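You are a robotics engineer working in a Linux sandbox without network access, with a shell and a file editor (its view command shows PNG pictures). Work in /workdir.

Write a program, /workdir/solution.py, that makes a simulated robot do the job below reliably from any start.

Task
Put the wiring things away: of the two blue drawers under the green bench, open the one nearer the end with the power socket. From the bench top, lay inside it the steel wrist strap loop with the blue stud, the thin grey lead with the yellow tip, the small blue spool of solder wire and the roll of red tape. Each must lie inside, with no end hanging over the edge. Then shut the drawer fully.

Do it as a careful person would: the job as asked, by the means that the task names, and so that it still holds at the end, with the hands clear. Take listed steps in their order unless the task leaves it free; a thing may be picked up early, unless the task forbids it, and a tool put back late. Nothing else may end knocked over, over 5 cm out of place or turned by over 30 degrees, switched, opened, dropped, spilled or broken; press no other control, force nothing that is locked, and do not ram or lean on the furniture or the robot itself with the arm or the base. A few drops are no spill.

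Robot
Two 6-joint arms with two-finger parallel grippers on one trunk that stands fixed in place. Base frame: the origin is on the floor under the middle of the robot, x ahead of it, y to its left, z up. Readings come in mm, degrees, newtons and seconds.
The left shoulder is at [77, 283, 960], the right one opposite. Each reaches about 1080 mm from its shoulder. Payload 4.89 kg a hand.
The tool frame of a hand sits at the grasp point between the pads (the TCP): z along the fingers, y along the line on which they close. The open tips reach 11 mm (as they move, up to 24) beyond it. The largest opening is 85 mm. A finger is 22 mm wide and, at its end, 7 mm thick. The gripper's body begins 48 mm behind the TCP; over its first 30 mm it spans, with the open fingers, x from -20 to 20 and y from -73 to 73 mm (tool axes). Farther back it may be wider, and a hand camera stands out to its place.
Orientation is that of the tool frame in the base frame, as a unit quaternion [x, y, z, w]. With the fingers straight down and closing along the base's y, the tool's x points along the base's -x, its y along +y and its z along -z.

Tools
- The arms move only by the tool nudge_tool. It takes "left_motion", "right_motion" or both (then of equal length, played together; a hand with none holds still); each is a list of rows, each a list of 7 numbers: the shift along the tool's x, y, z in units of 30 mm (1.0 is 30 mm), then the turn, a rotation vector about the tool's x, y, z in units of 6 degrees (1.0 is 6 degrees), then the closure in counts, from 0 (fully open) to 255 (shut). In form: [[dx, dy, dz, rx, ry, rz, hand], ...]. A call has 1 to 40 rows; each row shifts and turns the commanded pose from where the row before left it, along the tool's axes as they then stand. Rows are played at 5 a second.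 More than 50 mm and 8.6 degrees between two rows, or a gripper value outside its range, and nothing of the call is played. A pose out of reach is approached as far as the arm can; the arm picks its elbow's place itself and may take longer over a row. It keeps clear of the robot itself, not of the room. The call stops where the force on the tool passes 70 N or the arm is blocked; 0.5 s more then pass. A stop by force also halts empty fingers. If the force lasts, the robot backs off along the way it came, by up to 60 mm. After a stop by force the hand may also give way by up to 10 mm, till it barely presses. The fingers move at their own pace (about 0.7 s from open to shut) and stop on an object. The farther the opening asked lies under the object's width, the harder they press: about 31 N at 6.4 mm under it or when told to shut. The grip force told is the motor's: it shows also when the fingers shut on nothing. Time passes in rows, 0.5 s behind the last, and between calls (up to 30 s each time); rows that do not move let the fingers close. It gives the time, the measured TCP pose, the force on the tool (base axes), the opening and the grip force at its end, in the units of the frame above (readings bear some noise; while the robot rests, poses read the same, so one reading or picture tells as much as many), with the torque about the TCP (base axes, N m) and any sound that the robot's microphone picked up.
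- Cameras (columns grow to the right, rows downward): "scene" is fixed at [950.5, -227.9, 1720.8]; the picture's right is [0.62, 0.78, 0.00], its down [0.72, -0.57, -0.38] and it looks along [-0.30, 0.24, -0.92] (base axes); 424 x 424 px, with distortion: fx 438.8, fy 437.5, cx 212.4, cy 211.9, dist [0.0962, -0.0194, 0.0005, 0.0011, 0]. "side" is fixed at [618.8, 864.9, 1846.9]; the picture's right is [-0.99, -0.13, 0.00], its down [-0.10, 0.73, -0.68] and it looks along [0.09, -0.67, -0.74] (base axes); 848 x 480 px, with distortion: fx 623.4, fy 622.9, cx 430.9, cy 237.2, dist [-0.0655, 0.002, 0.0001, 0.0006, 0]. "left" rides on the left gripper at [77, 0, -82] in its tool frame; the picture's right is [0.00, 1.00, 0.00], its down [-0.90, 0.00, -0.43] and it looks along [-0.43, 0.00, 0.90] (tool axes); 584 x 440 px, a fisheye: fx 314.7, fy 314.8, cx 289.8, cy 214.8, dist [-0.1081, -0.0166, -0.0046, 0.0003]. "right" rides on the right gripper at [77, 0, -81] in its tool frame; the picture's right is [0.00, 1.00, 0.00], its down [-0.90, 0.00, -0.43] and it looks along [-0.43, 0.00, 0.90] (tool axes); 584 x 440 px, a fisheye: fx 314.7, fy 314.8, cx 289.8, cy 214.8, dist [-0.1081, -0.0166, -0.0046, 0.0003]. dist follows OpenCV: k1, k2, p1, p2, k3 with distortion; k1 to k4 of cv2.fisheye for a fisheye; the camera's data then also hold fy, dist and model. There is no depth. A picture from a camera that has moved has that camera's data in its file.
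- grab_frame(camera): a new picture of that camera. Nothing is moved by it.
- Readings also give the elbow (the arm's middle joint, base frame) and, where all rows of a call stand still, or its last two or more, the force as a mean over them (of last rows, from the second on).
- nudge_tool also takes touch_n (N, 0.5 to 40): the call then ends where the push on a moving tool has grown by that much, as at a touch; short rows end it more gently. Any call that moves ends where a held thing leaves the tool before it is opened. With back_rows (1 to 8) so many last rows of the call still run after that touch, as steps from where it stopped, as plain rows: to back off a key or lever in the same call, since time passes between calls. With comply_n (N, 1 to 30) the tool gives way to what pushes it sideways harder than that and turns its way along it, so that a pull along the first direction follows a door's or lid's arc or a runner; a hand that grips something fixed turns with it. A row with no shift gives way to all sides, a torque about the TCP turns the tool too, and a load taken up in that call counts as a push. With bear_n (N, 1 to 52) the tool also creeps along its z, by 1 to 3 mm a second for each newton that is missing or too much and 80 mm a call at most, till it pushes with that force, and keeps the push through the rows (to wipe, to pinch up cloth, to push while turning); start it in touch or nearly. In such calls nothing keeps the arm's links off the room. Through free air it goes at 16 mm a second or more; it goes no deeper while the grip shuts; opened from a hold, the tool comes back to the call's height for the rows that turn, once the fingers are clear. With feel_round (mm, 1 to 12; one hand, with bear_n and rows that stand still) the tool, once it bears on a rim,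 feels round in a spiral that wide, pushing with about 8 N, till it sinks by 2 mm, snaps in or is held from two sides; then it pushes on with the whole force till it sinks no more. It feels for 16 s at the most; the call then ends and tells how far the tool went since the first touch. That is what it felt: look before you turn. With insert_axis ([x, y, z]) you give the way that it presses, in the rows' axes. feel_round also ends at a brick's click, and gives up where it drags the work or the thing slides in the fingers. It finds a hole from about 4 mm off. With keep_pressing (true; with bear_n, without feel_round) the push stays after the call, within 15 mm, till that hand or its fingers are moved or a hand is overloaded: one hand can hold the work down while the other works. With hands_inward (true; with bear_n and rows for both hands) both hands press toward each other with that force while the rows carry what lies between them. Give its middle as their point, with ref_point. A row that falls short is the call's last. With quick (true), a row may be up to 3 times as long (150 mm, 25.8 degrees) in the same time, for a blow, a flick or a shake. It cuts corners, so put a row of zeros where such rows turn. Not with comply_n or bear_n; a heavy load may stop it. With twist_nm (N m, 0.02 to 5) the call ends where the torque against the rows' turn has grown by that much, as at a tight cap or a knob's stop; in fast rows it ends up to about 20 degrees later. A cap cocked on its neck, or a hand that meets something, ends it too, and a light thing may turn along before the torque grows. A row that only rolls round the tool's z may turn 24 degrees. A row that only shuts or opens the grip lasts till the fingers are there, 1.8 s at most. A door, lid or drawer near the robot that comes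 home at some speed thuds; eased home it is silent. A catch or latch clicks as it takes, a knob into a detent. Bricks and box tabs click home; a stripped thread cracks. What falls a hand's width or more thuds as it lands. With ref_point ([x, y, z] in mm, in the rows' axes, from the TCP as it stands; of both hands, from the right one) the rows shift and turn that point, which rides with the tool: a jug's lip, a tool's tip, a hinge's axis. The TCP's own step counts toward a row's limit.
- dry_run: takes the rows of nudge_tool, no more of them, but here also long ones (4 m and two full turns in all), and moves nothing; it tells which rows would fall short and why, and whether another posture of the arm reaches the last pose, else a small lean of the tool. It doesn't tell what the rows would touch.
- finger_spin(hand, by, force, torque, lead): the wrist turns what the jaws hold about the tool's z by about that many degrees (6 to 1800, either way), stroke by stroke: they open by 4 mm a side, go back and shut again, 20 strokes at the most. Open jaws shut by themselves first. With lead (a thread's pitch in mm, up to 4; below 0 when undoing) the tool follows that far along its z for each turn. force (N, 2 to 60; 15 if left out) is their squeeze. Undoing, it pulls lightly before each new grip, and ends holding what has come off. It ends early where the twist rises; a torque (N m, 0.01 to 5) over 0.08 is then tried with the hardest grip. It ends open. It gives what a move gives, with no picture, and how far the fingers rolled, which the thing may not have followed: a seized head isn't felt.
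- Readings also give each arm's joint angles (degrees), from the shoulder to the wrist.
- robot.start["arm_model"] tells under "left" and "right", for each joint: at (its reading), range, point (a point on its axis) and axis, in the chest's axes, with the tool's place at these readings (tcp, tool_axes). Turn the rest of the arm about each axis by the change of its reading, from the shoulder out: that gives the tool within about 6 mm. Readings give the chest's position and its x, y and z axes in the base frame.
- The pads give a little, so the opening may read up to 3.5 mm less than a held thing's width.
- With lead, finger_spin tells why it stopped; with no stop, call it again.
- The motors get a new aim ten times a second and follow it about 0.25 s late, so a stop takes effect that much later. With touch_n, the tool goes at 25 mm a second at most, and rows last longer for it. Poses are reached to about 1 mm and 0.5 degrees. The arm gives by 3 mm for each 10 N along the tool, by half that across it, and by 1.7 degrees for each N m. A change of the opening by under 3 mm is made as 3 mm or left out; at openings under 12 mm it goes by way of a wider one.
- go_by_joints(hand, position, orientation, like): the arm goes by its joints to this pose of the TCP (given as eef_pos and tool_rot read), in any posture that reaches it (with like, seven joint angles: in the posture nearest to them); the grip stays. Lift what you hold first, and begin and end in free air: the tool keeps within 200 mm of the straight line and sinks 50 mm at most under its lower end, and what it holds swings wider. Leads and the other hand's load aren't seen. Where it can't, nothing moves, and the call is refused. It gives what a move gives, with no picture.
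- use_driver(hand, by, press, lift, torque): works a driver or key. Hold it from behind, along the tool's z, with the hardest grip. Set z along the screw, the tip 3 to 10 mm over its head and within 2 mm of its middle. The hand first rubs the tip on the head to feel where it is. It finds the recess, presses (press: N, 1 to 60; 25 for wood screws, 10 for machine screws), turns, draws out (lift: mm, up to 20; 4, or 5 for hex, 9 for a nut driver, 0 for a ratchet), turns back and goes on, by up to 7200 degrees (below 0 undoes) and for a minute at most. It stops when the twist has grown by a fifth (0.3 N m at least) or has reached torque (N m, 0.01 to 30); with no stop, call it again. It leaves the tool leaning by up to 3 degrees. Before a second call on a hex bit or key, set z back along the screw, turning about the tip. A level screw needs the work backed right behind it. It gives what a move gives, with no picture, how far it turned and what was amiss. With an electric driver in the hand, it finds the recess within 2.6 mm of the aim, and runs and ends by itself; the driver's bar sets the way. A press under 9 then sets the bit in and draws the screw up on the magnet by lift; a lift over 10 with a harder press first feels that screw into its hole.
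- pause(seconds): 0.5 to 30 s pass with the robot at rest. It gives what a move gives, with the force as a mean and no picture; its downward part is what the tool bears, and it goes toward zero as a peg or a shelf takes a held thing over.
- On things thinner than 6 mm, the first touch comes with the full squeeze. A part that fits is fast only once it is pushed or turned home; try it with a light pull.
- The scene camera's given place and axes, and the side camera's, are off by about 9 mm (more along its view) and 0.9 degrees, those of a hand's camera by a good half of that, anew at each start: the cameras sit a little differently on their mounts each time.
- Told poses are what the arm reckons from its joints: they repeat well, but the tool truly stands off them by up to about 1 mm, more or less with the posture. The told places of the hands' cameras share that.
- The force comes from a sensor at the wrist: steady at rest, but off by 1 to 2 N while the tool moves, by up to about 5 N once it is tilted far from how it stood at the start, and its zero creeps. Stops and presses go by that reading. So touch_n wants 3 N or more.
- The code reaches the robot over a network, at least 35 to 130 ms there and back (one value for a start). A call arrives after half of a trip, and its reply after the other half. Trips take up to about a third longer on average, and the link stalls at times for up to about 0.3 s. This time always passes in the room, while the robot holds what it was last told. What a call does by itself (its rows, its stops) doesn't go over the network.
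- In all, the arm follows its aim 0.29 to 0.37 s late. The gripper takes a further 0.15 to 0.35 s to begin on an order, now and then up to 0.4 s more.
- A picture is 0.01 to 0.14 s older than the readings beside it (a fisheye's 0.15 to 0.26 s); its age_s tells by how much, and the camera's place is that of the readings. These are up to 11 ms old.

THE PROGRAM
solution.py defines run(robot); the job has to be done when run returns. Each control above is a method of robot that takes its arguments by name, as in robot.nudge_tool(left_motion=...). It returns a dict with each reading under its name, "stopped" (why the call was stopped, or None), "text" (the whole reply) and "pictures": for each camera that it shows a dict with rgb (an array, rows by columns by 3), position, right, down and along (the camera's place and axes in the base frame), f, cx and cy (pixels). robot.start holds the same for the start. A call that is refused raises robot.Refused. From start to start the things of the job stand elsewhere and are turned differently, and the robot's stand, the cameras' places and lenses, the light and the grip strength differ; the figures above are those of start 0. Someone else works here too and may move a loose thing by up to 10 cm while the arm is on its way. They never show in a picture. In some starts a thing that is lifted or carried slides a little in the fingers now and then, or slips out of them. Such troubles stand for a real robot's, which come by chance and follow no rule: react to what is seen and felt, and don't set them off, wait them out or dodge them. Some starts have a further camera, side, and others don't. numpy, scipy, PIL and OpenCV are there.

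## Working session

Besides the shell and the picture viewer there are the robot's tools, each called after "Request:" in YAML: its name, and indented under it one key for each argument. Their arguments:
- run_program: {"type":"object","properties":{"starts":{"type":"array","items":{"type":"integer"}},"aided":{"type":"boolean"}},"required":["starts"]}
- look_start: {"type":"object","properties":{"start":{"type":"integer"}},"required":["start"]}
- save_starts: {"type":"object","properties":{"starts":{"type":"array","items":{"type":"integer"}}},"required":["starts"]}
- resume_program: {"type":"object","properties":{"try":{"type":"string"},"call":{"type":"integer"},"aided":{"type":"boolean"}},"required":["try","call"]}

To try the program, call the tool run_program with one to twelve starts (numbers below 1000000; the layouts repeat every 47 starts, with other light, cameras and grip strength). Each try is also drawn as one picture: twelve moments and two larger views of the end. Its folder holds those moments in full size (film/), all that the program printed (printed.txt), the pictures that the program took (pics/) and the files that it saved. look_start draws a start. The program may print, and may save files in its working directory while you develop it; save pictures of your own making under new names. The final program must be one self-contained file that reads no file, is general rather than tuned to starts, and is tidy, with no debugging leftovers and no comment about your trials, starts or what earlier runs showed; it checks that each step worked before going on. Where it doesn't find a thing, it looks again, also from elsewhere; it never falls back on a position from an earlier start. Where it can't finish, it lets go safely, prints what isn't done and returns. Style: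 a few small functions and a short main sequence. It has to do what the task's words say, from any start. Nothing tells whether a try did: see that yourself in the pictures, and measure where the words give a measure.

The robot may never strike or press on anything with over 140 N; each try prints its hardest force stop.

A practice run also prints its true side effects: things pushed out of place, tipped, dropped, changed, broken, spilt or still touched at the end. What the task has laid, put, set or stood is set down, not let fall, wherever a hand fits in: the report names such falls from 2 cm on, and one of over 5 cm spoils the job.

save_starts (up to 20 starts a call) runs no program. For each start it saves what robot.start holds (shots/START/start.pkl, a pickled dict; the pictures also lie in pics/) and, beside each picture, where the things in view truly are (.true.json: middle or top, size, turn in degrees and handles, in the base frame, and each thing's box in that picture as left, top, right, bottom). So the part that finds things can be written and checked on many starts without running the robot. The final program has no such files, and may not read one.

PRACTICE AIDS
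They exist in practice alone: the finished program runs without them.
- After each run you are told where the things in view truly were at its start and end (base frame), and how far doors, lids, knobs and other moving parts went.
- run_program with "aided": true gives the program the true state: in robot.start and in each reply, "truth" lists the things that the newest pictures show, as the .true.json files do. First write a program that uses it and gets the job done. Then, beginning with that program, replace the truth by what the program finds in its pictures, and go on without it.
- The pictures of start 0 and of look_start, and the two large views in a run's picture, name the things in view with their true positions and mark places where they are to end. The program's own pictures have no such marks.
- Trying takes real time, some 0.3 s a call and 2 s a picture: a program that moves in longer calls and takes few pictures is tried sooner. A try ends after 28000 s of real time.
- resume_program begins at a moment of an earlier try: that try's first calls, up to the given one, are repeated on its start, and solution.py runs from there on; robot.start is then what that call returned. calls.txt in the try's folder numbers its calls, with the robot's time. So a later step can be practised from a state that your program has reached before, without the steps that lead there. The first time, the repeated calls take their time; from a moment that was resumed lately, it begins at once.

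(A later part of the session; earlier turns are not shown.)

Request:
run_program:
  starts: [12,13,14,16,17,18,19,21,22,23,26,29]
  aided: true

```text
start 12: the program ran to its end; ended at 440 s after 240 calls; force stops 0; side effects: none; picture: runs/012_start12/film.png
truly, at the start (base frame, mm): links drawer middle [858.0, 231.0, 633.0], slid to 0.0 (shut 0.0, open 363.0); steel wrist band middle [736.0, -43.0, 808.0], turned -170.0 degrees; crimped lead middle [944.0, 115.0, 804.0], turned -153.0 degrees; solder wire spool middle [790.0, 114.0, 818.0], turned -169.0 degrees; insulating tape middle [758.0, 394.0, 809.0], turned -3.0 degrees; battery link middle [716.0, 566.0, 809.0], turned -85.0 degrees; battery link middle [752.0, 563.0, 809.0], turned -80.0 degrees; heat gun switch middle [942.0, 350.0, 977.0], slid to 0.0 (shut 0.0, open 14.0); links tray middle [767.0, 573.0, 820.0], turned -83.0 degrees
truly, at the end (base frame, mm): links drawer middle [858.0, 231.0, 633.0], slid to 0.0 (shut 0.0, open 363.0); steel wrist band middle [750.0, 328.0, 613.0], turned 134.0 degrees; crimped lead middle [853.0, 153.0, 609.0], turned -38.0 degrees; solder wire spool middle [896.0, 321.0, 623.0], turned -158.0 degrees; insulating tape middle [791.0, 82.0, 614.0], turned 121.0 degrees
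truly, parts that move: links drawer slides from 0 (shut) to 363 (open) mm: 0 at the start, 0 to 339.5 on the way, 0 at the end; heat gun switch slides from 0 (shut) to 14 (open) mm: 0 at the start, 0 to 0 on the way, 0 at the end; continuity tester power switch turns from 0 (shut) to 90 (open) degrees: 0 at the start, 0 to 0 on the way, 0 at the end; continuity tester lid turns from 0 (shut) to 85 (open) degrees: -0 at the start, -0 to -0 on the way, -0 at the end; continuity tester start button slides from 0 (shut) to 4 (open) mm: -0 at the start, -0 to -0 on the way, -0 at the end
A try to put away the wrist strap failed: it is not to be seen in the drawer
A try to put away the wrist strap failed: the fingers do not hold it
All four lie in the shut drawer.

start 13: the program ran to its end; ended at 337 s after 171 calls; force stops 0; side effects: none; picture: runs/012_start13/film.png
truly, at the start (base frame, mm): links drawer middle [896.0, 88.0, 633.0], slid to 0.0 (shut 0.0, open 363.0); steel wrist band middle [742.0, -43.0, 808.0], turned -104.0 degrees; crimped lead middle [849.0, -254.0, 804.0], turned 59.0 degrees; solder wire spool middle [740.0, -175.0, 818.0], turned -37.0 degrees; insulating tape middle [848.0, 185.0, 809.0], turned 176.0 degrees; battery link middle [825.0, 445.0, 809.0], turned -97.0 degrees; battery link middle [859.0, 435.0, 809.0], turned -92.0 degrees; links tray middle [877.0, 441.0, 820.0], turned -95.0 degrees; battery link middle [894.0, 433.0, 809.0], turned -93.0 degrees; heat gun switch middle [1002.0, 187.0, 977.0], slid to 0.0 (shut 0.0, open 14.0); battery link middle [930.0, 436.0, 809.0], turned -96.0 degrees
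truly, at the end (base frame, mm): links drawer middle [896.0, 88.0, 633.0], slid to -0.0 (shut 0.0, open 363.0); steel wrist band middle [817.0, 207.0, 613.0], turned -57.0 degrees; crimped lead middle [937.0, 173.0, 611.0], turned -65.0 degrees; solder wire spool middle [852.0, 19.0, 623.0], turned 109.0 degrees; insulating tape middle [891.0, -46.0, 614.0], turned -179.0 degrees
truly, parts that move: links drawer slides from 0 (shut) to 363 (open) mm: 0 at the start, 0 to 337.3 on the way, -0 at the end; heat gun switch slides from 0 (shut) to 14 (open) mm: 0 at the start, 0 to 0 on the way, 0 at the end; continuity tester power switch turns from 0 (shut) to 90 (open) degrees: 0 at the start, 0 to 0 on the way, 0 at the end; continuity tester lid turns from 0 (shut) to 85 (open) degrees: -0 at the start, -0 to -0 on the way, -0 at the end; continuity tester start button slides from 0 (shut) to 4 (open) mm: -0 at the start, -0 to -0 on the way, -0 at the end
All four lie in the shut drawer.

start 14: the program ran to its end; ended at 364 s after 189 calls; force stops 0; side effects: none; picture: runs/012_start14/film.png
truly, at the start (base frame, mm): links drawer middle [876.0, 185.0, 633.0], slid to 0.0 (shut 0.0, open 363.0); steel wrist band middle [759.0, -139.0, 808.0], turned -129.0 degrees; crimped lead middle [979.0, -85.0, 804.0], turned 78.0 degrees; solder wire spool middle [900.0, -233.0, 818.0], turned 40.0 degrees; insulating tape middle [848.0, 134.0, 809.0], turned -176.0 degrees; heat gun switch middle [971.0, 295.0, 977.0], slid to 0.0 (shut 0.0, open 14.0); battery link middle [766.0, 532.0, 809.0], turned -90.0 degrees; battery link middle [801.0, 525.0, 809.0], turned -86.0 degrees; links tray middle [818.0, 533.0, 820.0], turned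 -89.0 degrees; battery link middle [836.0, 527.0, 809.0], turned -87.0 degrees; heat gun middle [996.0, 231.0, 885.0], turned -69.0 degrees; loose-sleeved battery link middle [980.0, -313.0, 805.0], turned -89.0 degrees; battery link middle [871.0, 534.0, 809.0], turned -90.0 degrees; hardener cup middle [945.0, -524.0, 847.0], turned -59.0 degrees; loose-sleeved battery link middle [1050.0, -311.0, 805.0], turned -89.0 degrees
truly, at the end (base frame, mm): links drawer middle [876.0, 185.0, 633.0], slid to 0.0 (shut 0.0, open 363.0); steel wrist band middle [790.0, 304.0, 613.0], turned 54.0 degrees; crimped lead middle [956.0, 276.0, 609.0], turned -14.0 degrees; solder wire spool middle [848.0, 113.0, 623.0], turned 77.0 degrees; insulating tape middle [893.0, 43.0, 614.0], turned -164.0 degrees
truly, parts that move: links drawer slides from 0 (shut) to 363 (open) mm: 0 at the start, 0 to 339.9 on the way, 0 at the end; heat gun switch slides from 0 (shut) to 14 (open) mm: 0 at the start, 0 to 0 on the way, 0 at the end; continuity tester power switch turns from 0 (shut) to 90 (open) degrees: 0 at the start, 0 to 0 on the way, 0 at the end; continuity tester lid turns from 0 (shut) to 85 (open) degrees: -0 at the start, -0 to -0 on the way, -0 at the end; continuity tester start button slides from 0 (shut) to 4 (open) mm: -0 at the start, -0 to -0 on the way, -0 at the end
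A try to put away the lead failed: the right hand did not arrive: stopped in row 10 (right hand): the held thing left the tool; the commanded pose is now the measured one
All four lie in the shut drawer.

start 16: the program ran to its end; ended at 333 s after 172 calls; force stops 0; side effects: none; picture: runs/012_start16/film.png
truly, at the start (base frame, mm): links drawer middle [889.0, 252.0, 633.0], slid to 0.0 (shut 0.0, open 363.0); steel wrist band middle [851.0, -98.0, 808.0], turned -132.0 degrees; crimped lead middle [809.0, -273.0, 804.0], turned 174.0 degrees; solder wire spool middle [803.0, 90.0, 818.0], turned 132.0 degrees; insulating tape middle [776.0, 188.0, 809.0], turned 128.0 degrees; heat gun switch middle [978.0, 367.0, 977.0], slid to 0.0 (shut 0.0, open 14.0)
truly, at the end (base frame, mm): links drawer middle [889.0, 252.0, 633.0], slid to 0.0 (shut 0.0, open 363.0); steel wrist band middle [785.0, 358.0, 613.0], turned 145.0 degrees; crimped lead middle [917.0, 336.0, 612.0], turned -56.0 degrees; solder wire spool middle [857.0, 184.0, 623.0], turned 111.0 degrees; insulating tape middle [904.0, 118.0, 614.0], turned -138.0 degrees
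truly, parts that move: links drawer slides from 0 (shut) to 363 (open) mm: 0 at the start, 0 to 339.1 on the way, 0 at the end; heat gun switch slides from 0 (shut) to 14 (open) mm: 0 at the start, 0 to 0 on the way, 0 at the end; continuity tester power switch turns from 0 (shut) to 90 (open) degrees: 0 at the start, 0 to 0 on the way, 0 at the end; continuity tester lid turns from 0 (shut) to 85 (open) degrees: -0 at the start, -0 to -0 on the way, -0 at the end; continuity tester start button slides from 0 (shut) to 4 (open) mm: -0 at the start, -0 to -0 on the way, -0 at the end
All four lie in the shut drawer.

start 17: the program ran to its end; ended at 360 s after 178 calls; force stops 0; side effects: none; picture: runs/012_start17/film.png
truly, at the start (base frame, mm): links drawer middle [813.0, 280.0, 633.0], slid to 0.0 (shut 0.0, open 363.0); steel wrist band middle [962.0, 145.0, 808.0], turned -179.0 degrees; crimped lead middle [643.0, -230.0, 804.0], turned 35.0 degrees; solder wire spool middle [711.0, -132.0, 818.0], turned -24.0 degrees; insulating tape middle [762.0, 258.0, 809.0], turned -11.0 degrees; heat gun switch middle [919.0, 379.0, 977.0], slid to 0.0 (shut 0.0, open 14.0); battery link middle [742.0, 637.0, 809.0], turned -97.0 degrees; battery link middle [777.0, 627.0, 809.0], turned -92.0 degrees; links tray middle [794.0, 633.0, 820.0], turned -95.0 degrees; heat gun middle [937.0, 313.0, 885.0], turned -75.0 degrees; battery link middle [811.0, 624.0, 809.0], turned -93.0 degrees; battery link middle [847.0, 628.0, 809.0], turned -96.0 degrees; loose-sleeved battery link middle [860.0, -226.0, 805.0], turned -95.0 degrees
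truly, at the end (base frame, mm): links drawer middle [813.0, 280.0, 633.0], slid to -0.0 (shut 0.0, open 363.0); steel wrist band middle [713.0, 401.0, 613.0], turned -58.0 degrees; crimped lead middle [806.0, 192.0, 609.0], turned 130.0 degrees; solder wire spool middle [760.0, 169.0, 623.0], turned -78.0 degrees; insulating tape middle [870.0, 379.0, 614.0], turned -16.0 degrees; mixing stick middle [621.0, -557.0, 803.0], turned -90.0 degrees; bead scoop middle [643.0, -880.0, 821.0], turned 75.0 degrees
truly, parts that move: links drawer slides from 0 (shut) to 363 (open) mm: 0 at the start, 0 to 309.5 on the way, -0 at the end; heat gun switch slides from 0 (shut) to 14 (open) mm: 0 at the start, 0 to 0 on the way, 0 at the end; continuity tester power switch turns from 0 (shut) to 90 (open) degrees: 0 at the start, 0 to 0 on the way, 0 at the end; continuity tester lid turns from 0 (shut) to 85 (open) degrees: -0 at the start, -0 to -0 on the way, -0 at the end; continuity tester start button slides from 0 (shut) to 4 (open) mm: -0 at the start, -0 to -0 on the way, -0 at the end
All four lie in the shut drawer.

start 18: the program ran to its end; ended at 488 s after 260 calls; force stops 0; side effects: none; picture: runs/012_start18/film.png
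truly, at the start (base frame, mm): links drawer middle [847.0, 267.0, 633.0], slid to 0.0 (shut 0.0, open 363.0); steel wrist band middle [946.0, 3.0, 808.0], turned -48.0 degrees; crimped lead middle [796.0, -275.0, 804.0], turned -165.0 degrees; solder wire spool middle [769.0, -83.0, 818.0], turned -138.0 degrees; insulating tape middle [807.0, 388.0, 809.0], turned -91.0 degrees; heat gun switch middle [935.0, 382.0, 977.0], slid to 0.0 (shut 0.0, open 14.0); heat gun middle [964.0, 320.0, 885.0], turned -65.0 degrees; battery link middle [717.0, 606.0, 809.0], turned -87.0 degrees; battery link middle [753.0, 602.0, 809.0], turned -82.0 degrees; links tray middle [769.0, 611.0, 820.0], turned -85.0 degrees; battery link middle [787.0, 606.0, 809.0], turned -83.0 degrees; battery link middle [822.0, 615.0, 809.0], turned -86.0 degrees
truly, at the end (base frame, mm): links drawer middle [847.0, 267.0, 633.0], slid to -0.0 (shut 0.0, open 363.0); steel wrist band middle [859.0, 161.0, 613.0], turned -47.0 degrees; crimped lead middle [798.0, 161.0, 609.0], turned 80.0 degrees; solder wire spool middle [890.0, 358.0, 623.0], turned -88.0 degrees; insulating tape middle [747.0, 368.0, 614.0], turned 8.0 degrees
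truly, parts that move: links drawer slides from 0 (shut) to 363 (open) mm: 0 at the start, 0 to 338 on the way, -0 at the end; heat gun switch slides from 0 (shut) to 14 (open) mm: 0 at the start, 0 to 0 on the way, 0 at the end; continuity tester power switch turns from 0 (shut) to 90 (open) degrees: 0 at the start, 0 to 0 on the way, 0 at the end; continuity tester lid turns from 0 (shut) to 85 (open) degrees: -0 at the start, -0 to -0 on the way, -0 at the end; continuity tester start button slides from 0 (shut) to 4 (open) mm: -0 at the start, -0 to -0 on the way, -0 at the end
A try to put away the wrist strap failed: it is not to be seen in the drawer
A try to put away the wrist strap failed: the left hand did not arrive: stopped in row 10 (left hand): the held thing left the tool; the commanded pose is now the measured one
A try to put away the wrist strap failed: the left hand did not arrive: stopped in row 7 (left hand): the held thing left the tool; the commanded pose is now the measured one
All four lie in the shut drawer.

start 19: the program ran to its end; ended at 403 s after 205 calls; force stops 0; side effects: none; picture: runs/012_start19/film.png
truly, at the start (base frame, mm): links drawer middle [893.0, 111.0, 633.0], slid to 0.0 (shut 0.0, open 363.0); steel wrist band middle [1005.0, -27.0, 808.0], turned 96.0 degrees; crimped lead middle [898.0, -303.0, 804.0], turned -138.0 degrees; solder wire spool middle [894.0, -62.0, 818.0], turned -144.0 degrees; insulating tape middle [815.0, 68.0, 809.0], turned -136.0 degrees; battery link middle [801.0, 462.0, 809.0], turned -93.0 degrees; battery link middle [835.0, 454.0, 809.0], turned -89.0 degrees; heat gun switch middle [993.0, 216.0, 977.0], slid to 0.0 (shut 0.0, open 14.0); links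 tray middle [853.0, 462.0, 820.0], turned -91.0 degrees
truly, at the end (base frame, mm): links drawer middle [893.0, 111.0, 633.0], slid to -0.0 (shut 0.0, open 363.0); steel wrist band middle [995.0, -35.0, 613.0], turned -23.0 degrees; crimped lead middle [841.0, 31.0, 609.0], turned -121.0 degrees; solder wire spool middle [888.0, 9.0, 623.0], turned 134.0 degrees; insulating tape middle [802.0, 222.0, 614.0], turned -86.0 degrees
truly, parts that move: links drawer slides from 0 (shut) to 363 (open) mm: 0 at the start, 0 to 336.7 on the way, -0 at the end; heat gun switch slides from 0 (shut) to 14 (open) mm: 0 at the start, 0 to 0 on the way, 0 at the end; continuity tester power switch turns from 0 (shut) to 90 (open) degrees: 0 at the start, 0 to 0 on the way, 0 at the end; continuity tester lid turns from 0 (shut) to 85 (open) degrees: -0 at the start, -0 to -0 on the way, -0 at the end; continuity tester start button slides from 0 (shut) to 4 (open) mm: -0 at the start, -0 to -0 on the way, -0 at the end
A try to put away the lead failed: the right hand did not arrive: stopped in row 9 (right hand): the held thing left the tool; the commanded pose is now the measured one
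A try to put away the lead failed: the fingers do not hold it
All four lie in the shut drawer.

start 21: the program ran to its end; ended at 372 s after 190 calls; force stops 0; side effects: none; picture: runs/012_start21/film.png
truly, at the start (base frame, mm): links drawer middle [852.0, 184.0, 633.0], slid to 0.0 (shut 0.0, open 363.0); steel wrist band middle [770.0, 78.0, 808.0], turned 159.0 degrees; crimped lead middle [858.0, -71.0, 804.0], turned -62.0 degrees; solder wire spool middle [945.0, -167.0, 818.0], turned 174.0 degrees; insulating tape middle [841.0, 221.0, 809.0], turned 60.0 degrees; heat gun switch middle [947.0, 294.0, 977.0], slid to 0.0 (shut 0.0, open 14.0); battery link middle [743.0, 531.0, 809.0], turned -91.0 degrees; battery link middle [778.0, 525.0, 809.0], turned -86.0 degrees; links tray middle [795.0, 533.0, 820.0], turned -89.0 degrees; heat gun middle [971.0, 230.0, 885.0], turned -69.0 degrees; battery link middle [813.0, 526.0, 809.0], turned -87.0 degrees; battery link middle [848.0, 533.0, 809.0], turned -90.0 degrees
truly, at the end (base frame, mm): links drawer middle [852.0, 184.0, 633.0], slid to 0.0 (shut 0.0, open 363.0); steel wrist band middle [864.0, 322.0, 613.0], turned 141.0 degrees; crimped lead middle [802.0, 100.0, 609.0], turned 61.0 degrees; solder wire spool middle [761.0, 282.0, 623.0], turned -76.0 degrees; insulating tape middle [859.0, 79.0, 614.0], turned -144.0 degrees
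truly, parts that move: links drawer slides from 0 (shut) to 363 (open) mm: 0 at the start, 0 to 336.1 on the way, 0 at the end; heat gun switch slides from 0 (shut) to 14 (open) mm: 0 at the start, 0 to 0 on the way, 0 at the end; continuity tester power switch turns from 0 (shut) to 90 (open) degrees: 0 at the start, 0 to 0 on the way, 0 at the end; continuity tester lid turns from 0 (shut) to 85 (open) degrees: -0 at the start, -0 to -0 on the way, -0 at the end; continuity tester start button slides from 0 (shut) to 4 (open) mm: -0 at the start, -0 to -0 on the way, -0 at the end
A try to put away the wrist strap failed: the fingers do not hold it
All four lie in the shut drawer.

start 22: the program ran to its end; ended at 385 s after 201 calls; force stops 0; side effects: none; picture: runs/012_start22/film.png
truly, at the start (base frame, mm): links drawer middle [865.0, 245.0, 633.0], slid to 0.0 (shut 0.0, open 363.0); steel wrist band middle [850.0, -54.0, 808.0], turned -104.0 degrees; crimped lead middle [821.0, -253.0, 804.0], turned 105.0 degrees; solder wire spool middle [993.0, 73.0, 818.0], turned 46.0 degrees; insulating tape middle [763.0, 383.0, 809.0], turned 143.0 degrees; heat gun switch middle [951.0, 362.0, 977.0], slid to 0.0 (shut 0.0, open 14.0); battery link middle [728.0, 582.0, 809.0], turned -86.0 degrees; battery link middle [764.0, 578.0, 809.0], turned -81.0 degrees; links tray middle [780.0, 587.0, 820.0], turned -84.0 degrees
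truly, at the end (base frame, mm): links drawer middle [865.0, 245.0, 633.0], slid to -0.0 (shut 0.0, open 363.0); steel wrist band middle [760.0, 344.0, 613.0], turned -28.0 degrees; crimped lead middle [827.0, 135.0, 609.0], turned 8.0 degrees; solder wire spool middle [787.0, 87.0, 623.0], turned -59.0 degrees; insulating tape middle [865.0, 378.0, 617.0], turned -2.0 degrees
truly, parts that move: links drawer slides from 0 (shut) to 363 (open) mm: 0 at the start, 0 to 335.4 on the way, -0 at the end; heat gun switch slides from 0 (shut) to 14 (open) mm: 0 at the start, 0 to 0 on the way, 0 at the end; continuity tester power switch turns from 0 (shut) to 90 (open) degrees: 0 at the start, 0 to 0 on the way, 0 at the end; continuity tester lid turns from 0 (shut) to 85 (open) degrees: -0 at the start, -0 to -0 on the way, -0 at the end; continuity tester start button slides from 0 (shut) to 4 (open) mm: -0 at the start, -0 to -0 on the way, -0 at the end
A try to put away the wrist strap failed: the fingers do not hold it
All four lie in the shut drawer.

start 23: the program ran to its end; ended at 355 s after 172 calls; force stops 0; side effects: none; picture: runs/012_start23/film.png
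truly, at the start (base frame, mm): links drawer middle [840.0, 128.0, 633.0], slid to 0.0 (shut 0.0, open 363.0); steel wrist band middle [764.0, -98.0, 808.0], turned -130.0 degrees; crimped lead middle [738.0, -258.0, 804.0], turned 125.0 degrees; solder wire spool middle [997.0, 15.0, 818.0], turned 94.0 degrees; insulating tape middle [835.0, 54.0, 809.0], turned 60.0 degrees; heat gun switch middle [936.0, 236.0, 977.0], slid to 0.0 (shut 0.0, open 14.0); battery link middle [736.0, 477.0, 809.0], turned -92.0 degrees; battery link middle [772.0, 470.0, 809.0], turned -87.0 degrees; links tray middle [788.0, 478.0, 820.0], turned -90.0 degrees; battery link middle [807.0, 471.0, 809.0], turned -88.0 degrees; battery link middle [841.0, 477.0, 809.0], turned -91.0 degrees; heat gun middle [960.0, 172.0, 885.0], turned -70.0 degrees
truly, at the end (base frame, mm): links drawer middle [840.0, 128.0, 633.0], slid to 0.0 (shut 0.0, open 363.0); steel wrist band middle [743.0, 238.0, 613.0], turned 142.0 degrees; crimped lead middle [834.0, 45.0, 609.0], turned -45.0 degrees; solder wire spool middle [851.0, 272.0, 623.0], turned 169.0 degrees; insulating tape middle [762.0, -8.0, 614.0], turned 71.0 degrees
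truly, parts that move: links drawer slides from 0 (shut) to 363 (open) mm: 0 at the start, 0 to 339.1 on the way, 0 at the end; heat gun switch slides from 0 (shut) to 14 (open) mm: 0 at the start, 0 to 0 on the way, 0 at the end; continuity tester power switch turns from 0 (shut) to 90 (open) degrees: 0 at the start, 0 to 0 on the way, 0 at the end; continuity tester lid turns from 0 (shut) to 85 (open) degrees: -0 at the start, -0 to -0 on the way, -0 at the end; continuity tester start button slides from 0 (shut) to 4 (open) mm: -0 at the start, -0 to -0 on the way, -0 at the end
All four lie in the shut drawer.

start 26: the program ran to its end; ended at 334 s after 175 calls; force stops 0; side effects: none; picture: runs/012_start26/film.png
truly, at the start (base frame, mm): links drawer middle [850.0, 124.0, 633.0], slid to 0.0 (shut 0.0, open 363.0); steel wrist band middle [695.0, 74.0, 808.0], turned 140.0 degrees; crimped lead middle [833.0, -262.0, 804.0], turned -136.0 degrees; solder wire spool middle [990.0, -214.0, 818.0], turned -145.0 degrees; insulating tape middle [738.0, -86.0, 809.0], turned 154.0 degrees; heat gun switch middle [951.0, 228.0, 977.0], slid to 0.0 (shut 0.0, open 14.0); battery link middle [760.0, 477.0, 809.0], turned -94.0 degrees; battery link middle [795.0, 468.0, 809.0], turned -89.0 degrees; heat gun middle [972.0, 163.0, 885.0], turned -72.0 degrees; links tray middle [812.0, 475.0, 820.0], turned -92.0 degrees; battery link middle [830.0, 468.0, 809.0], turned -90.0 degrees; battery link middle [865.0, 473.0, 809.0], turned -93.0 degrees
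truly, at the end (base frame, mm): links drawer middle [850.0, 124.0, 633.0], slid to 0.0 (shut 0.0, open 363.0); steel wrist band middle [763.0, 242.0, 613.0], turned -55.0 degrees; crimped lead middle [836.0, 6.0, 609.0], turned -47.0 degrees; solder wire spool middle [781.0, -1.0, 623.0], turned 108.0 degrees; insulating tape middle [867.0, 261.0, 614.0], turned 62.0 degrees
truly, parts that move: links drawer slides from 0 (shut) to 363 (open) mm: 0 at the start, 0 to 336.8 on the way, 0 at the end; heat gun switch slides from 0 (shut) to 14 (open) mm: 0 at the start, 0 to 0 on the way, 0 at the end; continuity tester power switch turns from 0 (shut) to 90 (open) degrees: 0 at the start, 0 to 0 on the way, 0 at the end; continuity tester lid turns from 0 (shut) to 85 (open) degrees: -0 at the start, -0 to -0 on the way, -0 at the end; continuity tester start button slides from 0 (shut) to 4 (open) mm: -0 at the start, -0 to -0 on the way, -0 at the end
All four lie in the shut drawer.

start 29: the program ran to its end; ended at 353 s after 178 calls; force stops 0; side effects: none; picture: runs/012_start29/film.png
truly, at the start (base frame, mm): links drawer middle [871.0, 224.0, 633.0], slid to 0.0 (shut 0.0, open 363.0); steel wrist band middle [749.0, -84.0, 808.0], turned -57.0 degrees; crimped lead middle [839.0, -238.0, 804.0], turned 1.0 degrees; solder wire spool middle [990.0, 39.0, 818.0], turned -96.0 degrees; insulating tape middle [753.0, 175.0, 809.0], turned 40.0 degrees; heat gun switch middle [957.0, 341.0, 977.0], slid to 0.0 (shut 0.0, open 14.0); battery link middle [736.0, 562.0, 809.0], turned -86.0 degrees; heat gun middle [987.0, 279.0, 885.0], turned -64.0 degrees; battery link middle [772.0, 559.0, 809.0], turned -82.0 degrees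; links tray middle [788.0, 568.0, 820.0], turned -84.0 degrees; battery link middle [807.0, 563.0, 809.0], turned -82.0 degrees
truly, at the end (base frame, mm): links drawer middle [871.0, 224.0, 633.0], slid to 0.0 (shut 0.0, open 363.0); steel wrist band middle [773.0, 326.0, 613.0], turned -31.0 degrees; crimped lead middle [896.0, 325.0, 609.0], turned 125.0 degrees; solder wire spool middle [841.0, 153.0, 623.0], turned 154.0 degrees; insulating tape middle [894.0, 94.0, 614.0], turned 125.0 degrees
truly, parts that move: links drawer slides from 0 (shut) to 363 (open) mm: 0 at the start, 0 to 339.1 on the way, 0 at the end; heat gun switch slides from 0 (shut) to 14 (open) mm: 0 at the start, 0 to 0 on the way, 0 at the end; continuity tester power switch turns from 0 (shut) to 90 (open) degrees: 0 at the start, 0 to 0 on the way, 0 at the end; continuity tester lid turns from 0 (shut) to 85 (open) degrees: -0 at the start, -0 to -0 on the way, -0 at the end; continuity tester start button slides from 0 (shut) to 4 (open) mm: -0 at the start, -0 to -0 on the way, -0 at the end
All four lie in the shut drawer.
```

```bash
cd /workdir && ls && ls runs | tail -20 && cat src/a_head.py src/b_view.py src/c_find.py
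```

```text
data
dev
pics
runs
shots
solution.py
src
src_v9
start0
011_start27
011_start41
011_start42
011_start44
011_start5
011_start7
011_start8
011_start9
012_start12
012_start13
012_start14
012_start16
012_start17
012_start18
012_start19
012_start21
012_start22
012_start23
012_start26
012_start29
"""Put the wrist strap, the lead, the solder spool and the tape away in the bench's drawer.

Lengths are in mm, angles in degrees. A pose is a pair (position, rotation matrix). The bench
frame lies on the floor under the shut drawer's handle: u into the bench, v to the left, z up.
"""
from collections import namedtuple
from contextlib import suppress
from itertools import islice, product

import cv2
import numpy as np
from scipy import ndimage
from scipy.spatial import cKDTree
from scipy.spatial.transform import Rotation

UP = np.array([0., 0., 1.])
SIDE = {"left": 1, "right": -1}
OPEN = 85.
MIN_SPAN, MAX_SPAN = 220., 815.  # from shoulder to wrist
MAX_ROLL = 172.
CAMERA = np.array([77., 0., -82.])  # in the tool frame
TRUNK = (-300, -570, 700), (210, 570, 815)  # corners of a box round the robot's table
LET_GO = 12.  # how much wider than a thing the fingers open to leave it
HOVER = 90.  # how far back along the fingers a hand waits before it goes in
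PULL = 60.  # how far a thing at the end of the reach is drawn nearer

# The make of the bench and its drawer, in the bench frame.
TOP, FLOOR, BAR, RIM = 800., 605., 646., 711.  # heights of mat, drawer floor, handle and front
EDGE, MAT_EDGE, FACE, INSIDE = 25., 33.5, 35., 52.  # depths of edges and of the front's two faces
HALF_FRONT, HALF_INSIDE = 198., 184.
EYE = 1160.  # the height from which the mat is looked over
TALLEST = 200.  # what stands on the bench is looked for up to this height

Hold = namedtuple("Hold", "depth height tilt width opening")
BY_HANDLE, BY_FRONT = Hold(0., BAR, 25., 12., 30.), Hold((FACE + INSIDE) / 2, RIM - 6, 0., 17., 50.)

Kind = namedtuple("Kind", "colour width height gap")  # gap: from the mat up to the gripping pads
KINDS = {"wrist strap": Kind("blue", 64., 16., 2.5), "lead": Kind("yellow", 7., 7., 1.),
         "solder spool": Kind("blue", 56., 36., 3.), "tape": Kind("red", 62., 19., 2.5)}
STUD, TIP = 37., 53.  # from the middle of the strap to its stud, and of the lead to its yellow tip
GRAIN = 4.  # radius of the balls that stand for things
Grasp = namedtuple("Grasp", "hand poses yaw opening use")  # use: "lift", "drag" or "rake"


class Trouble(Exception):
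    """A step did not work."""


# ---------------------------------------------------------------- geometry

def unit(v):
    return v / np.linalg.norm(v, axis=-1, keepdims=True)


def vectors(x, y, z):
    return np.stack(np.broadcast_arrays(x, y, z), -1).astype(float)


def grid(*ranges):
    return np.stack(np.meshgrid(*ranges, indexing="ij"), -1).astype(float)


def heading(yaw):
    return vectors(np.cos(np.radians(yaw)), np.sin(np.radians(yaw)), 0)


def circle(radius, z, count=24):
    return radius * heading(np.arange(count) * 360 / count) + z * UP


def turned(yaw):
    return np.stack([heading(yaw), heading(yaw + 90), UP + 0 * heading(yaw)], -1)


def placed(points, pos, rot):
    """Points given in the frame of a pose, or of many poses, in the base frame."""
    return pos[..., None, :] + points @ np.swapaxes(rot, -1, -2)


def pointing(yaw, tilt=0., roll=0.):
    """Fingers down, their tips swung toward yaw by tilt; with no roll the camera trails."""
    angles = vectors(yaw, 180 - tilt, roll)
    return Rotation.from_euler("ZYZ", angles, degrees=True).as_matrix()


class Frame(namedtuple("Frame", "origin yaw")):
    def base(self, points):
        return self.origin + np.asarray(points, float) @ turned(self.yaw).T

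    def local(self, points):
        return (points - self.origin) @ turned(self.yaw)


# ---------------------------------------------------------------- the robot's build

def shoulder(hand):
    return np.array([60., 420. * SIDE[hand], 960.])


def wrist(hand, pos, axis):
    """The centres of the three wrist joints for a tool at pos that points along axis."""
    third = pos - 242 * axis
    x, y, _ = np.moveaxis(third - shoulder(hand), -1, 0)
    swing = np.arctan2(y, x) + SIDE[hand] * np.arcsin(134 / np.maximum(np.hypot(x, y), 134))
    across = heading(np.degrees(swing) + 90)
    second = third - 100 * unit(np.cross(axis, across))
    return second + 134 * SIDE[hand] * across, second, third


def span(hand, pos, rot):
    return np.linalg.norm(wrist(hand, pos, rot[..., 2])[0] - shoulder(hand), axis=-1)


def roll_of(hand, pos, rot):
    _, second, third = wrist(hand, pos, rot[..., 2])
    x, y, _ = np.moveaxis(np.einsum("...i,...ij->...j", second - third, rot), -1, 0)
    return np.degrees(np.arctan2(-y, x))


def rolled(hand, pos, axis, roll):
    """The tool's rotation when it points along axis with its last joint at roll."""
    _, second, third = wrist(hand, pos, axis)
    zero, roll = unit(second - third), np.radians(roll)[..., None]
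    x = np.cos(roll) * zero + np.sin(roll) * np.cross(axis, zero)
    return np.stack([x, np.cross(axis, x), axis], -1)


def in_reach(hand, pos, rot):
    length = span(hand, pos, rot)
    return (length > MIN_SPAN) & (length < MAX_SPAN) & (abs(roll_of(hand, pos, rot)) < MAX_ROLL)


def tip_reach(opening):
    return np.interp(opening, [0, 30, 45, 60, 72, OPEN], [24, 23.3, 21.8, 19.2, 16, 11])


def hand_balls(opening):
    """Centres (tool frame) and radii of balls that fill the hand; the first 12 are the pads."""
    gap, tip = np.asarray(opening) / 2, tip_reach(opening)
    finger = [(x, gap + out, tip - back, r) for x in (-6, 6)
              for out, back, r in ((4, 5, 5.5), (5, 16, 6.5), (6, 28, 8))]
    finger += [(0, gap + 16, tip - 50, 18), (0, gap / 2 + 34, tip - 73, 19), (0, 48, tip - 95, 19)]
    balls = [(x, side * y, z, r) for x, y, z, r in finger for side in (-1, 1)]
    balls += [(0, -18, -72, 23), (0, 18, -72, 23), (-42, -8, -101, 21), (-42, 8, -101, 21)]
    balls += [(0, 0, z, 42) for z in (-125, -160, -195, -230, -262)] + [(83, 0, -97, 24)]
    return (np.stack([vectors(x, y, z + 0 * gap) for x, y, z, _ in balls], -2),
            np.array([ball[3] for ball in balls]))


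def arm_balls(hand, pos, rot):
    """Centres (base frame) and radii of balls that fill the wrist and the forearm."""
    first, second, third = wrist(hand, pos, rot[..., 2])
    out, line = unit(first - second), first - shoulder(hand)
    length = np.linalg.norm(line, axis=-1, keepdims=True)
    bend = np.arccos(np.clip((392 ** 2 + length ** 2 - 425 ** 2) / (2 * 392 * length), -1, 1))
    fore = (np.sin(bend) * SIDE[hand] * np.cross(line, out) - np.cos(bend) * line) / length
    centres = [second + k * (third - second) for k in (-.2, .15, .5)]
    centres += [first + d * out for d in (-90, -55, -20, 12)]
    centres += [first - 7 * out + d * fore for d in range(40, 300, 40)]
    return np.stack(centres, -2), np.full(len(centres), 45.)


# ---------------------------------------------------------------- pictures

def ramp(values, zero, one):
    return np.clip((values - zero) / (one - zero), 0, 1)


def best_fit(score, guesses, steps):
    """The best of the guesses (rows of numbers), bettered on ever finer grids, and its score."""
    guesses = guesses.reshape(-1, len(steps))
    parts = np.array_split(guesses, len(guesses) // 4000 + 1)
    best = guesses[np.concatenate([score(part) for part in parts]).argmax()]
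    around = grid(*[np.arange(-3, 4) * step for step in steps]).reshape(-1, len(steps))
    for scale in (1, .5, .25):
        scores = score(best + scale * around)
        weights = np.exp(100 * (scores / max(scores.max(), 1e-9) - 1))
        best = best + scale * np.average(around, 0, weights)
    return best, scores.max()


class View:
    """A hand camera's picture, split into layers of colour that can be read at points in space."""

    def __init__(self, picture, mount_error=(0, 0, 0), gain=1.):
        self.picture = picture
        self.axes = np.array([picture["right"], picture["down"], picture["along"]], float)
        self.origin = picture["position"] + mount_error @ self.axes
        self.rgb = cv2.GaussianBlur(np.float32(picture["rgb"]), (0, 0), .8) * gain + 4
        r, g, b = np.moveaxis(np.log(self.rgb), -1, 0)
        mat = ramp(np.hypot(r - g + .44, b - g + .17), .32, .16)
        self.layers = {"mat": mat, "not mat": 1 - mat, "light": 2 * r,
                       "blue": ramp(np.minimum(b - g, b - r - .25), .03, .25),
                       "red": ramp(np.minimum(r - g, r - b), .25, .75),
                       "yellow": ramp(np.minimum(r - b, g - b), .3, .6)}

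    def pixels(self, points):
        lens = self.picture
        x, y, z = np.moveaxis(np.float32((points - self.origin) @ self.axes.T), -1, 0)
        radius = np.hypot(x, y) + 1e-6
        angle = np.arctan2(radius, z)
        scale = angle / radius * np.polyval([*lens["dist"][::-1], 1], angle ** 2)
        pixels = [lens["cy"] + lens["fy"] * scale * y, lens["cx"] + lens["f"] * scale * x]
        return np.where(angle < 1.1, pixels, -1)

    def read(self, layer, points):
        image = self.layers[layer] if isinstance(layer, str) else layer
        return ndimage.map_coordinates(image, self.pixels(points), order=1, cval=np.nan)

    def contrast(self, layer, inner, outer):
        """The share of the pairs of points where the layer shows at the inner one alone."""
        step = np.nan_to_num(self.read(layer, inner) - self.read(layer, outer))
        return np.maximum(np.clip(step, -1, 1).mean(-1), 0)


def calibrate(picture, pos, rot):
    """How a hand camera sits off its told place, by the open pads, and its tint, by the mat."""
    view = View(picture)
    edges = [((11, 44.4, -26.3), (11, 44.4, 8.4), (0, .6, 0)),
             ((11, 49.6, -26.3), (11, 49.6, -3.6), (0, -.6, 0)),
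             ((11, 44.4, -26.3), (11, 49.6, -26.3), (0, 0, .8)),
             ((11, 44.4, 8.4), (11, 49.6, 8.4), (0, 0, 1)),
             ((11, 42.6, 10.8), (-10.2, 42.6, 10.8), (0, 0, 1.5)),
             ((-10.2, 42.6, -26.3), (-10.2, 42.6, 10.8), (0, .7, 0))]
    sides = [np.vstack([(np.linspace(a, b, 8)[1:-1] + np.multiply(sign, across)) * [1, finger, 1]
                        for a, b, across in edges for finger in (1, -1)]) for sign in (1, -1)]
    red = np.sqrt(view.rgb[..., 0])

    def sharpness(errors):
        inner, outer = (view.read(red, placed(side, pos - errors @ view.axes, rot))
                        for side in sides)
        on_finger, on_background = np.split(np.nan_to_num(inner - outer), 2, -1)
        return np.mean(np.sqrt(np.maximum(on_finger, 0)) + np.sqrt(abs(on_background)), -1)

    error, _ = best_fit(sharpness, grid(range(-18, 19), range(-18, 19), range(-24, 25, 2)),
                        (.4, .4, .8))
    mat = view.rgb[view.layers["mat"] > .5]
    return error, [64, 100, 84] / np.median(mat, 0) if len(mat) > 1000 else 1.


# ---------------------------------------------------------------- finding

class Thing(namedtuple("Thing", "name on_edge foot yaw score doubt",
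                       defaults=(False, None, 0., 0., np.inf))):
    """A thing as it was seen: the middle of its foot, its heading, and how well it showed."""

    @property
    def kind(self):
        kind = KINDS[self.name]
        return Kind(kind.colour, kind.height, kind.width, 15.) if self.on_edge else kind

    def lies_like(self, other):
        return (self.on_edge == other.on_edge and np.linalg.norm(self.foot - other.foot) < 5
                and abs(heading(self.yaw) @ heading(other.yaw)) > .99)

    def outline(self):
        """Centres of balls of radius GRAIN that cover it."""
        _, width, height, _ = KINDS[self.name]
        balls = np.vstack([circle(12, height - GRAIN, 6),
                           *[circle(width / 2 - GRAIN, z) for z in (GRAIN, height - GRAIN)]])
        if self.name == "lead":
            balls = vectors(range(-66, 67, 6), 0, GRAIN)
        if self.name == "wrist strap":
            balls = np.vstack([balls, vectors(STUD, (-8, 0, 8), height - GRAIN)])
        if self.on_edge:
            balls = balls[:, [0, 2, 1]] + [0, -height / 2, width / 2]
        return placed(balls, self.foot, turned(self.yaw))


def find_edge(views):
    """A frame like the bench's, set by the mat's front edge but level with the robot."""
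    line = vectors(MAT_EDGE, np.arange(-700, 701, 20), TOP)

    def step(guesses, depths):
        yaw, distance = guesses.T
        sides = [placed(np.vstack([line + [sign * depth, 0, 0] for depth in depths]),
                        distance[:, None] * heading(yaw), turned(yaw)) for sign in (1, -1)]
        return sum(view.contrast("mat", *sides) for view in views)

    rough, _ = best_fit(lambda guesses: step(guesses, (25, 100)),
                        grid(range(-80, 81, 4), range(250, 1200, 25)), (1.5, 10))
    (yaw, distance), score = best_fit(lambda guesses: step(guesses, (2, 5, 10)), rough, (.7, 3))
    return Frame(distance * heading(yaw), yaw) if score > .1 else None


def find_drawer(view, edge):
    """The bench frame, set by the blue, labelled front nearest the socket's (left) end."""
    ends = grid([FACE], [-1, 1], range(610, 700, 8)).reshape(-1, 3)
    label = grid([FACE], [-1, 1], (689, 693, 697)).reshape(-1, 3)

    def fit(guesses):
        def at(points, half):
            return edge.base(points * [1, half, 1] + guesses[:, None] * [0, 1, 0])
        return np.mean([view.contrast("blue", at(ends, HALF_FRONT - d), at(ends, HALF_FRONT + d))
                        * view.contrast("blue", at(label, 56 + d), at(label, 56 - d))
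                        for d in (2, 5, 10)], 0)

    along = grid(range(900, -600, -3))
    fronts = along[fit(along) > .2]
    if not len(fronts):
        return None
    return Frame(edge.base([0, *best_fit(fit, fronts[:6], (1,))[0], 0]), edge.yaw)


def silhouette(eye, middles, axes, radius, length):
    """Points on the two arcs that bound each cylinder as the eye sees it."""
    across = unit(np.cross(axes, eye - middles))
    cos, sin, _ = heading(np.linspace(-85, 85, 18)).T[:, :, None, None]
    arcs = []
    for end in (axes, -axes):
        near = np.sign(length / 2 - np.sum((eye - middles) * end, -1, keepdims=True))
        rim = cos * near * np.cross(across, axes) + sin * across
        arcs.append(middles + length / 2 * end + radius * rim)
    return np.swapaxes(np.concatenate(arcs), 0, 1)


def likeness(view, thing, feet, yaws):
    """How well the view shows the thing lying at each of these places, from 0 to 1."""
    colour, width, height, _ = KINDS[thing.name]
    radius = width / 2

    def contrast(layer, inner, outer):
        return view.contrast(layer, *(placed(side, feet, turned(yaws)) for side in (inner, outer)))

    if thing.name == "lead":
        tip = contrast(colour, circle(2.5, 4, 8) + [TIP, 0, 0], circle(9, 4, 8) + [TIP, 0, 0])
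        on_mat, along = feet[0, 2] > RIM, range(-64, 42, 7)
        left, right = (contrast("not mat" if on_mat else "light", vectors(along, 1.5 * side, 4),
                                vectors(along, 7.5 * side, 4)) for side in (1, -1))
        return np.cbrt(left * right * tip) if on_mat else np.sqrt(tip) * (.9 + left * right / 10)
    if thing.name == "wrist strap":
        rim = [contrast("light", circle(radius - 1.7, height), circle(radius + out, height))
               for out in (-6, 3)]
        stud = contrast(colour, circle(3, 14, 8) + [STUD, 0, 0], circle(22, 14, 8) + [STUD, 0, 0])
        return (.7 * rim[0] + .3 * rim[1]) * np.sqrt(stud)
    middles = feet + thing.kind.height / 2 * UP
    axes, margin = (heading(yaws + 90), 6) if thing.on_edge else (UP, 0)
    inner = silhouette(view.origin, middles, axes, radius - 2.5, height - margin / 2)
    outer = silhouette(view.origin, middles, axes, radius + 2.5, height + margin)
    score = view.contrast(colour, inner, outer)
    if thing.on_edge:
        return (score * (1 - np.nan_to_num(view.read(colour, outer)).mean(-1))) ** 2
    return score


def sight(view, thing, places):
    """Where the view best shows the thing on a level surface, given as points about 4 mm apart."""
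    colour, width, height, _ = thing.kind
    mark, clear, turn = {"lead": ([TIP, 0, 0], 16, 3), "wrist strap": ([STUD, 0, 0], 24, 6)}.get(
        thing.name, ([0, width / 2, 0], 70, 10) if thing.on_edge else ([width / 2 - 7, 0, 0], 70, 60))
    places = places[view.read(colour, places + (height - 2) * UP) > .4]
    around = view.read(colour, places[:, None] + circle(clear, height, 12))
    places = places[np.nansum(around, -1) < 4]
    if not len(places):
        return thing
    yaws, level = np.arange(0, 360, turn), places[0, 2]
    feet = places[:, None] - turned(yaws) @ mark
    (x, y, yaw), score = best_fit(
        lambda guess: likeness(view, thing, vectors(*guess.T[:2], level), guess[:, 2]),
        vectors(feet[..., 0], feet[..., 1], yaws), (1.5, 1.5, 1.5))
    foot = np.array([x, y, level])
    ray = view.origin - foot
    doubt = ray @ ray / ray[2] / 60 + 20 * (1 - score)
    return thing._replace(foot=foot, yaw=yaw if turn < 60 else 0., score=score, doubt=doubt)


def find(view, name, places):
    """The best sighting of a thing; the spool and the tape may stand on edge after a slip."""
    thing = sight(view, Thing(name), places)
    if name in ("solder spool", "tape") and thing.score < .8:
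        return max(thing, sight(view, Thing(name, on_edge=True), places), key=lambda one: one.score)
    return thing
```

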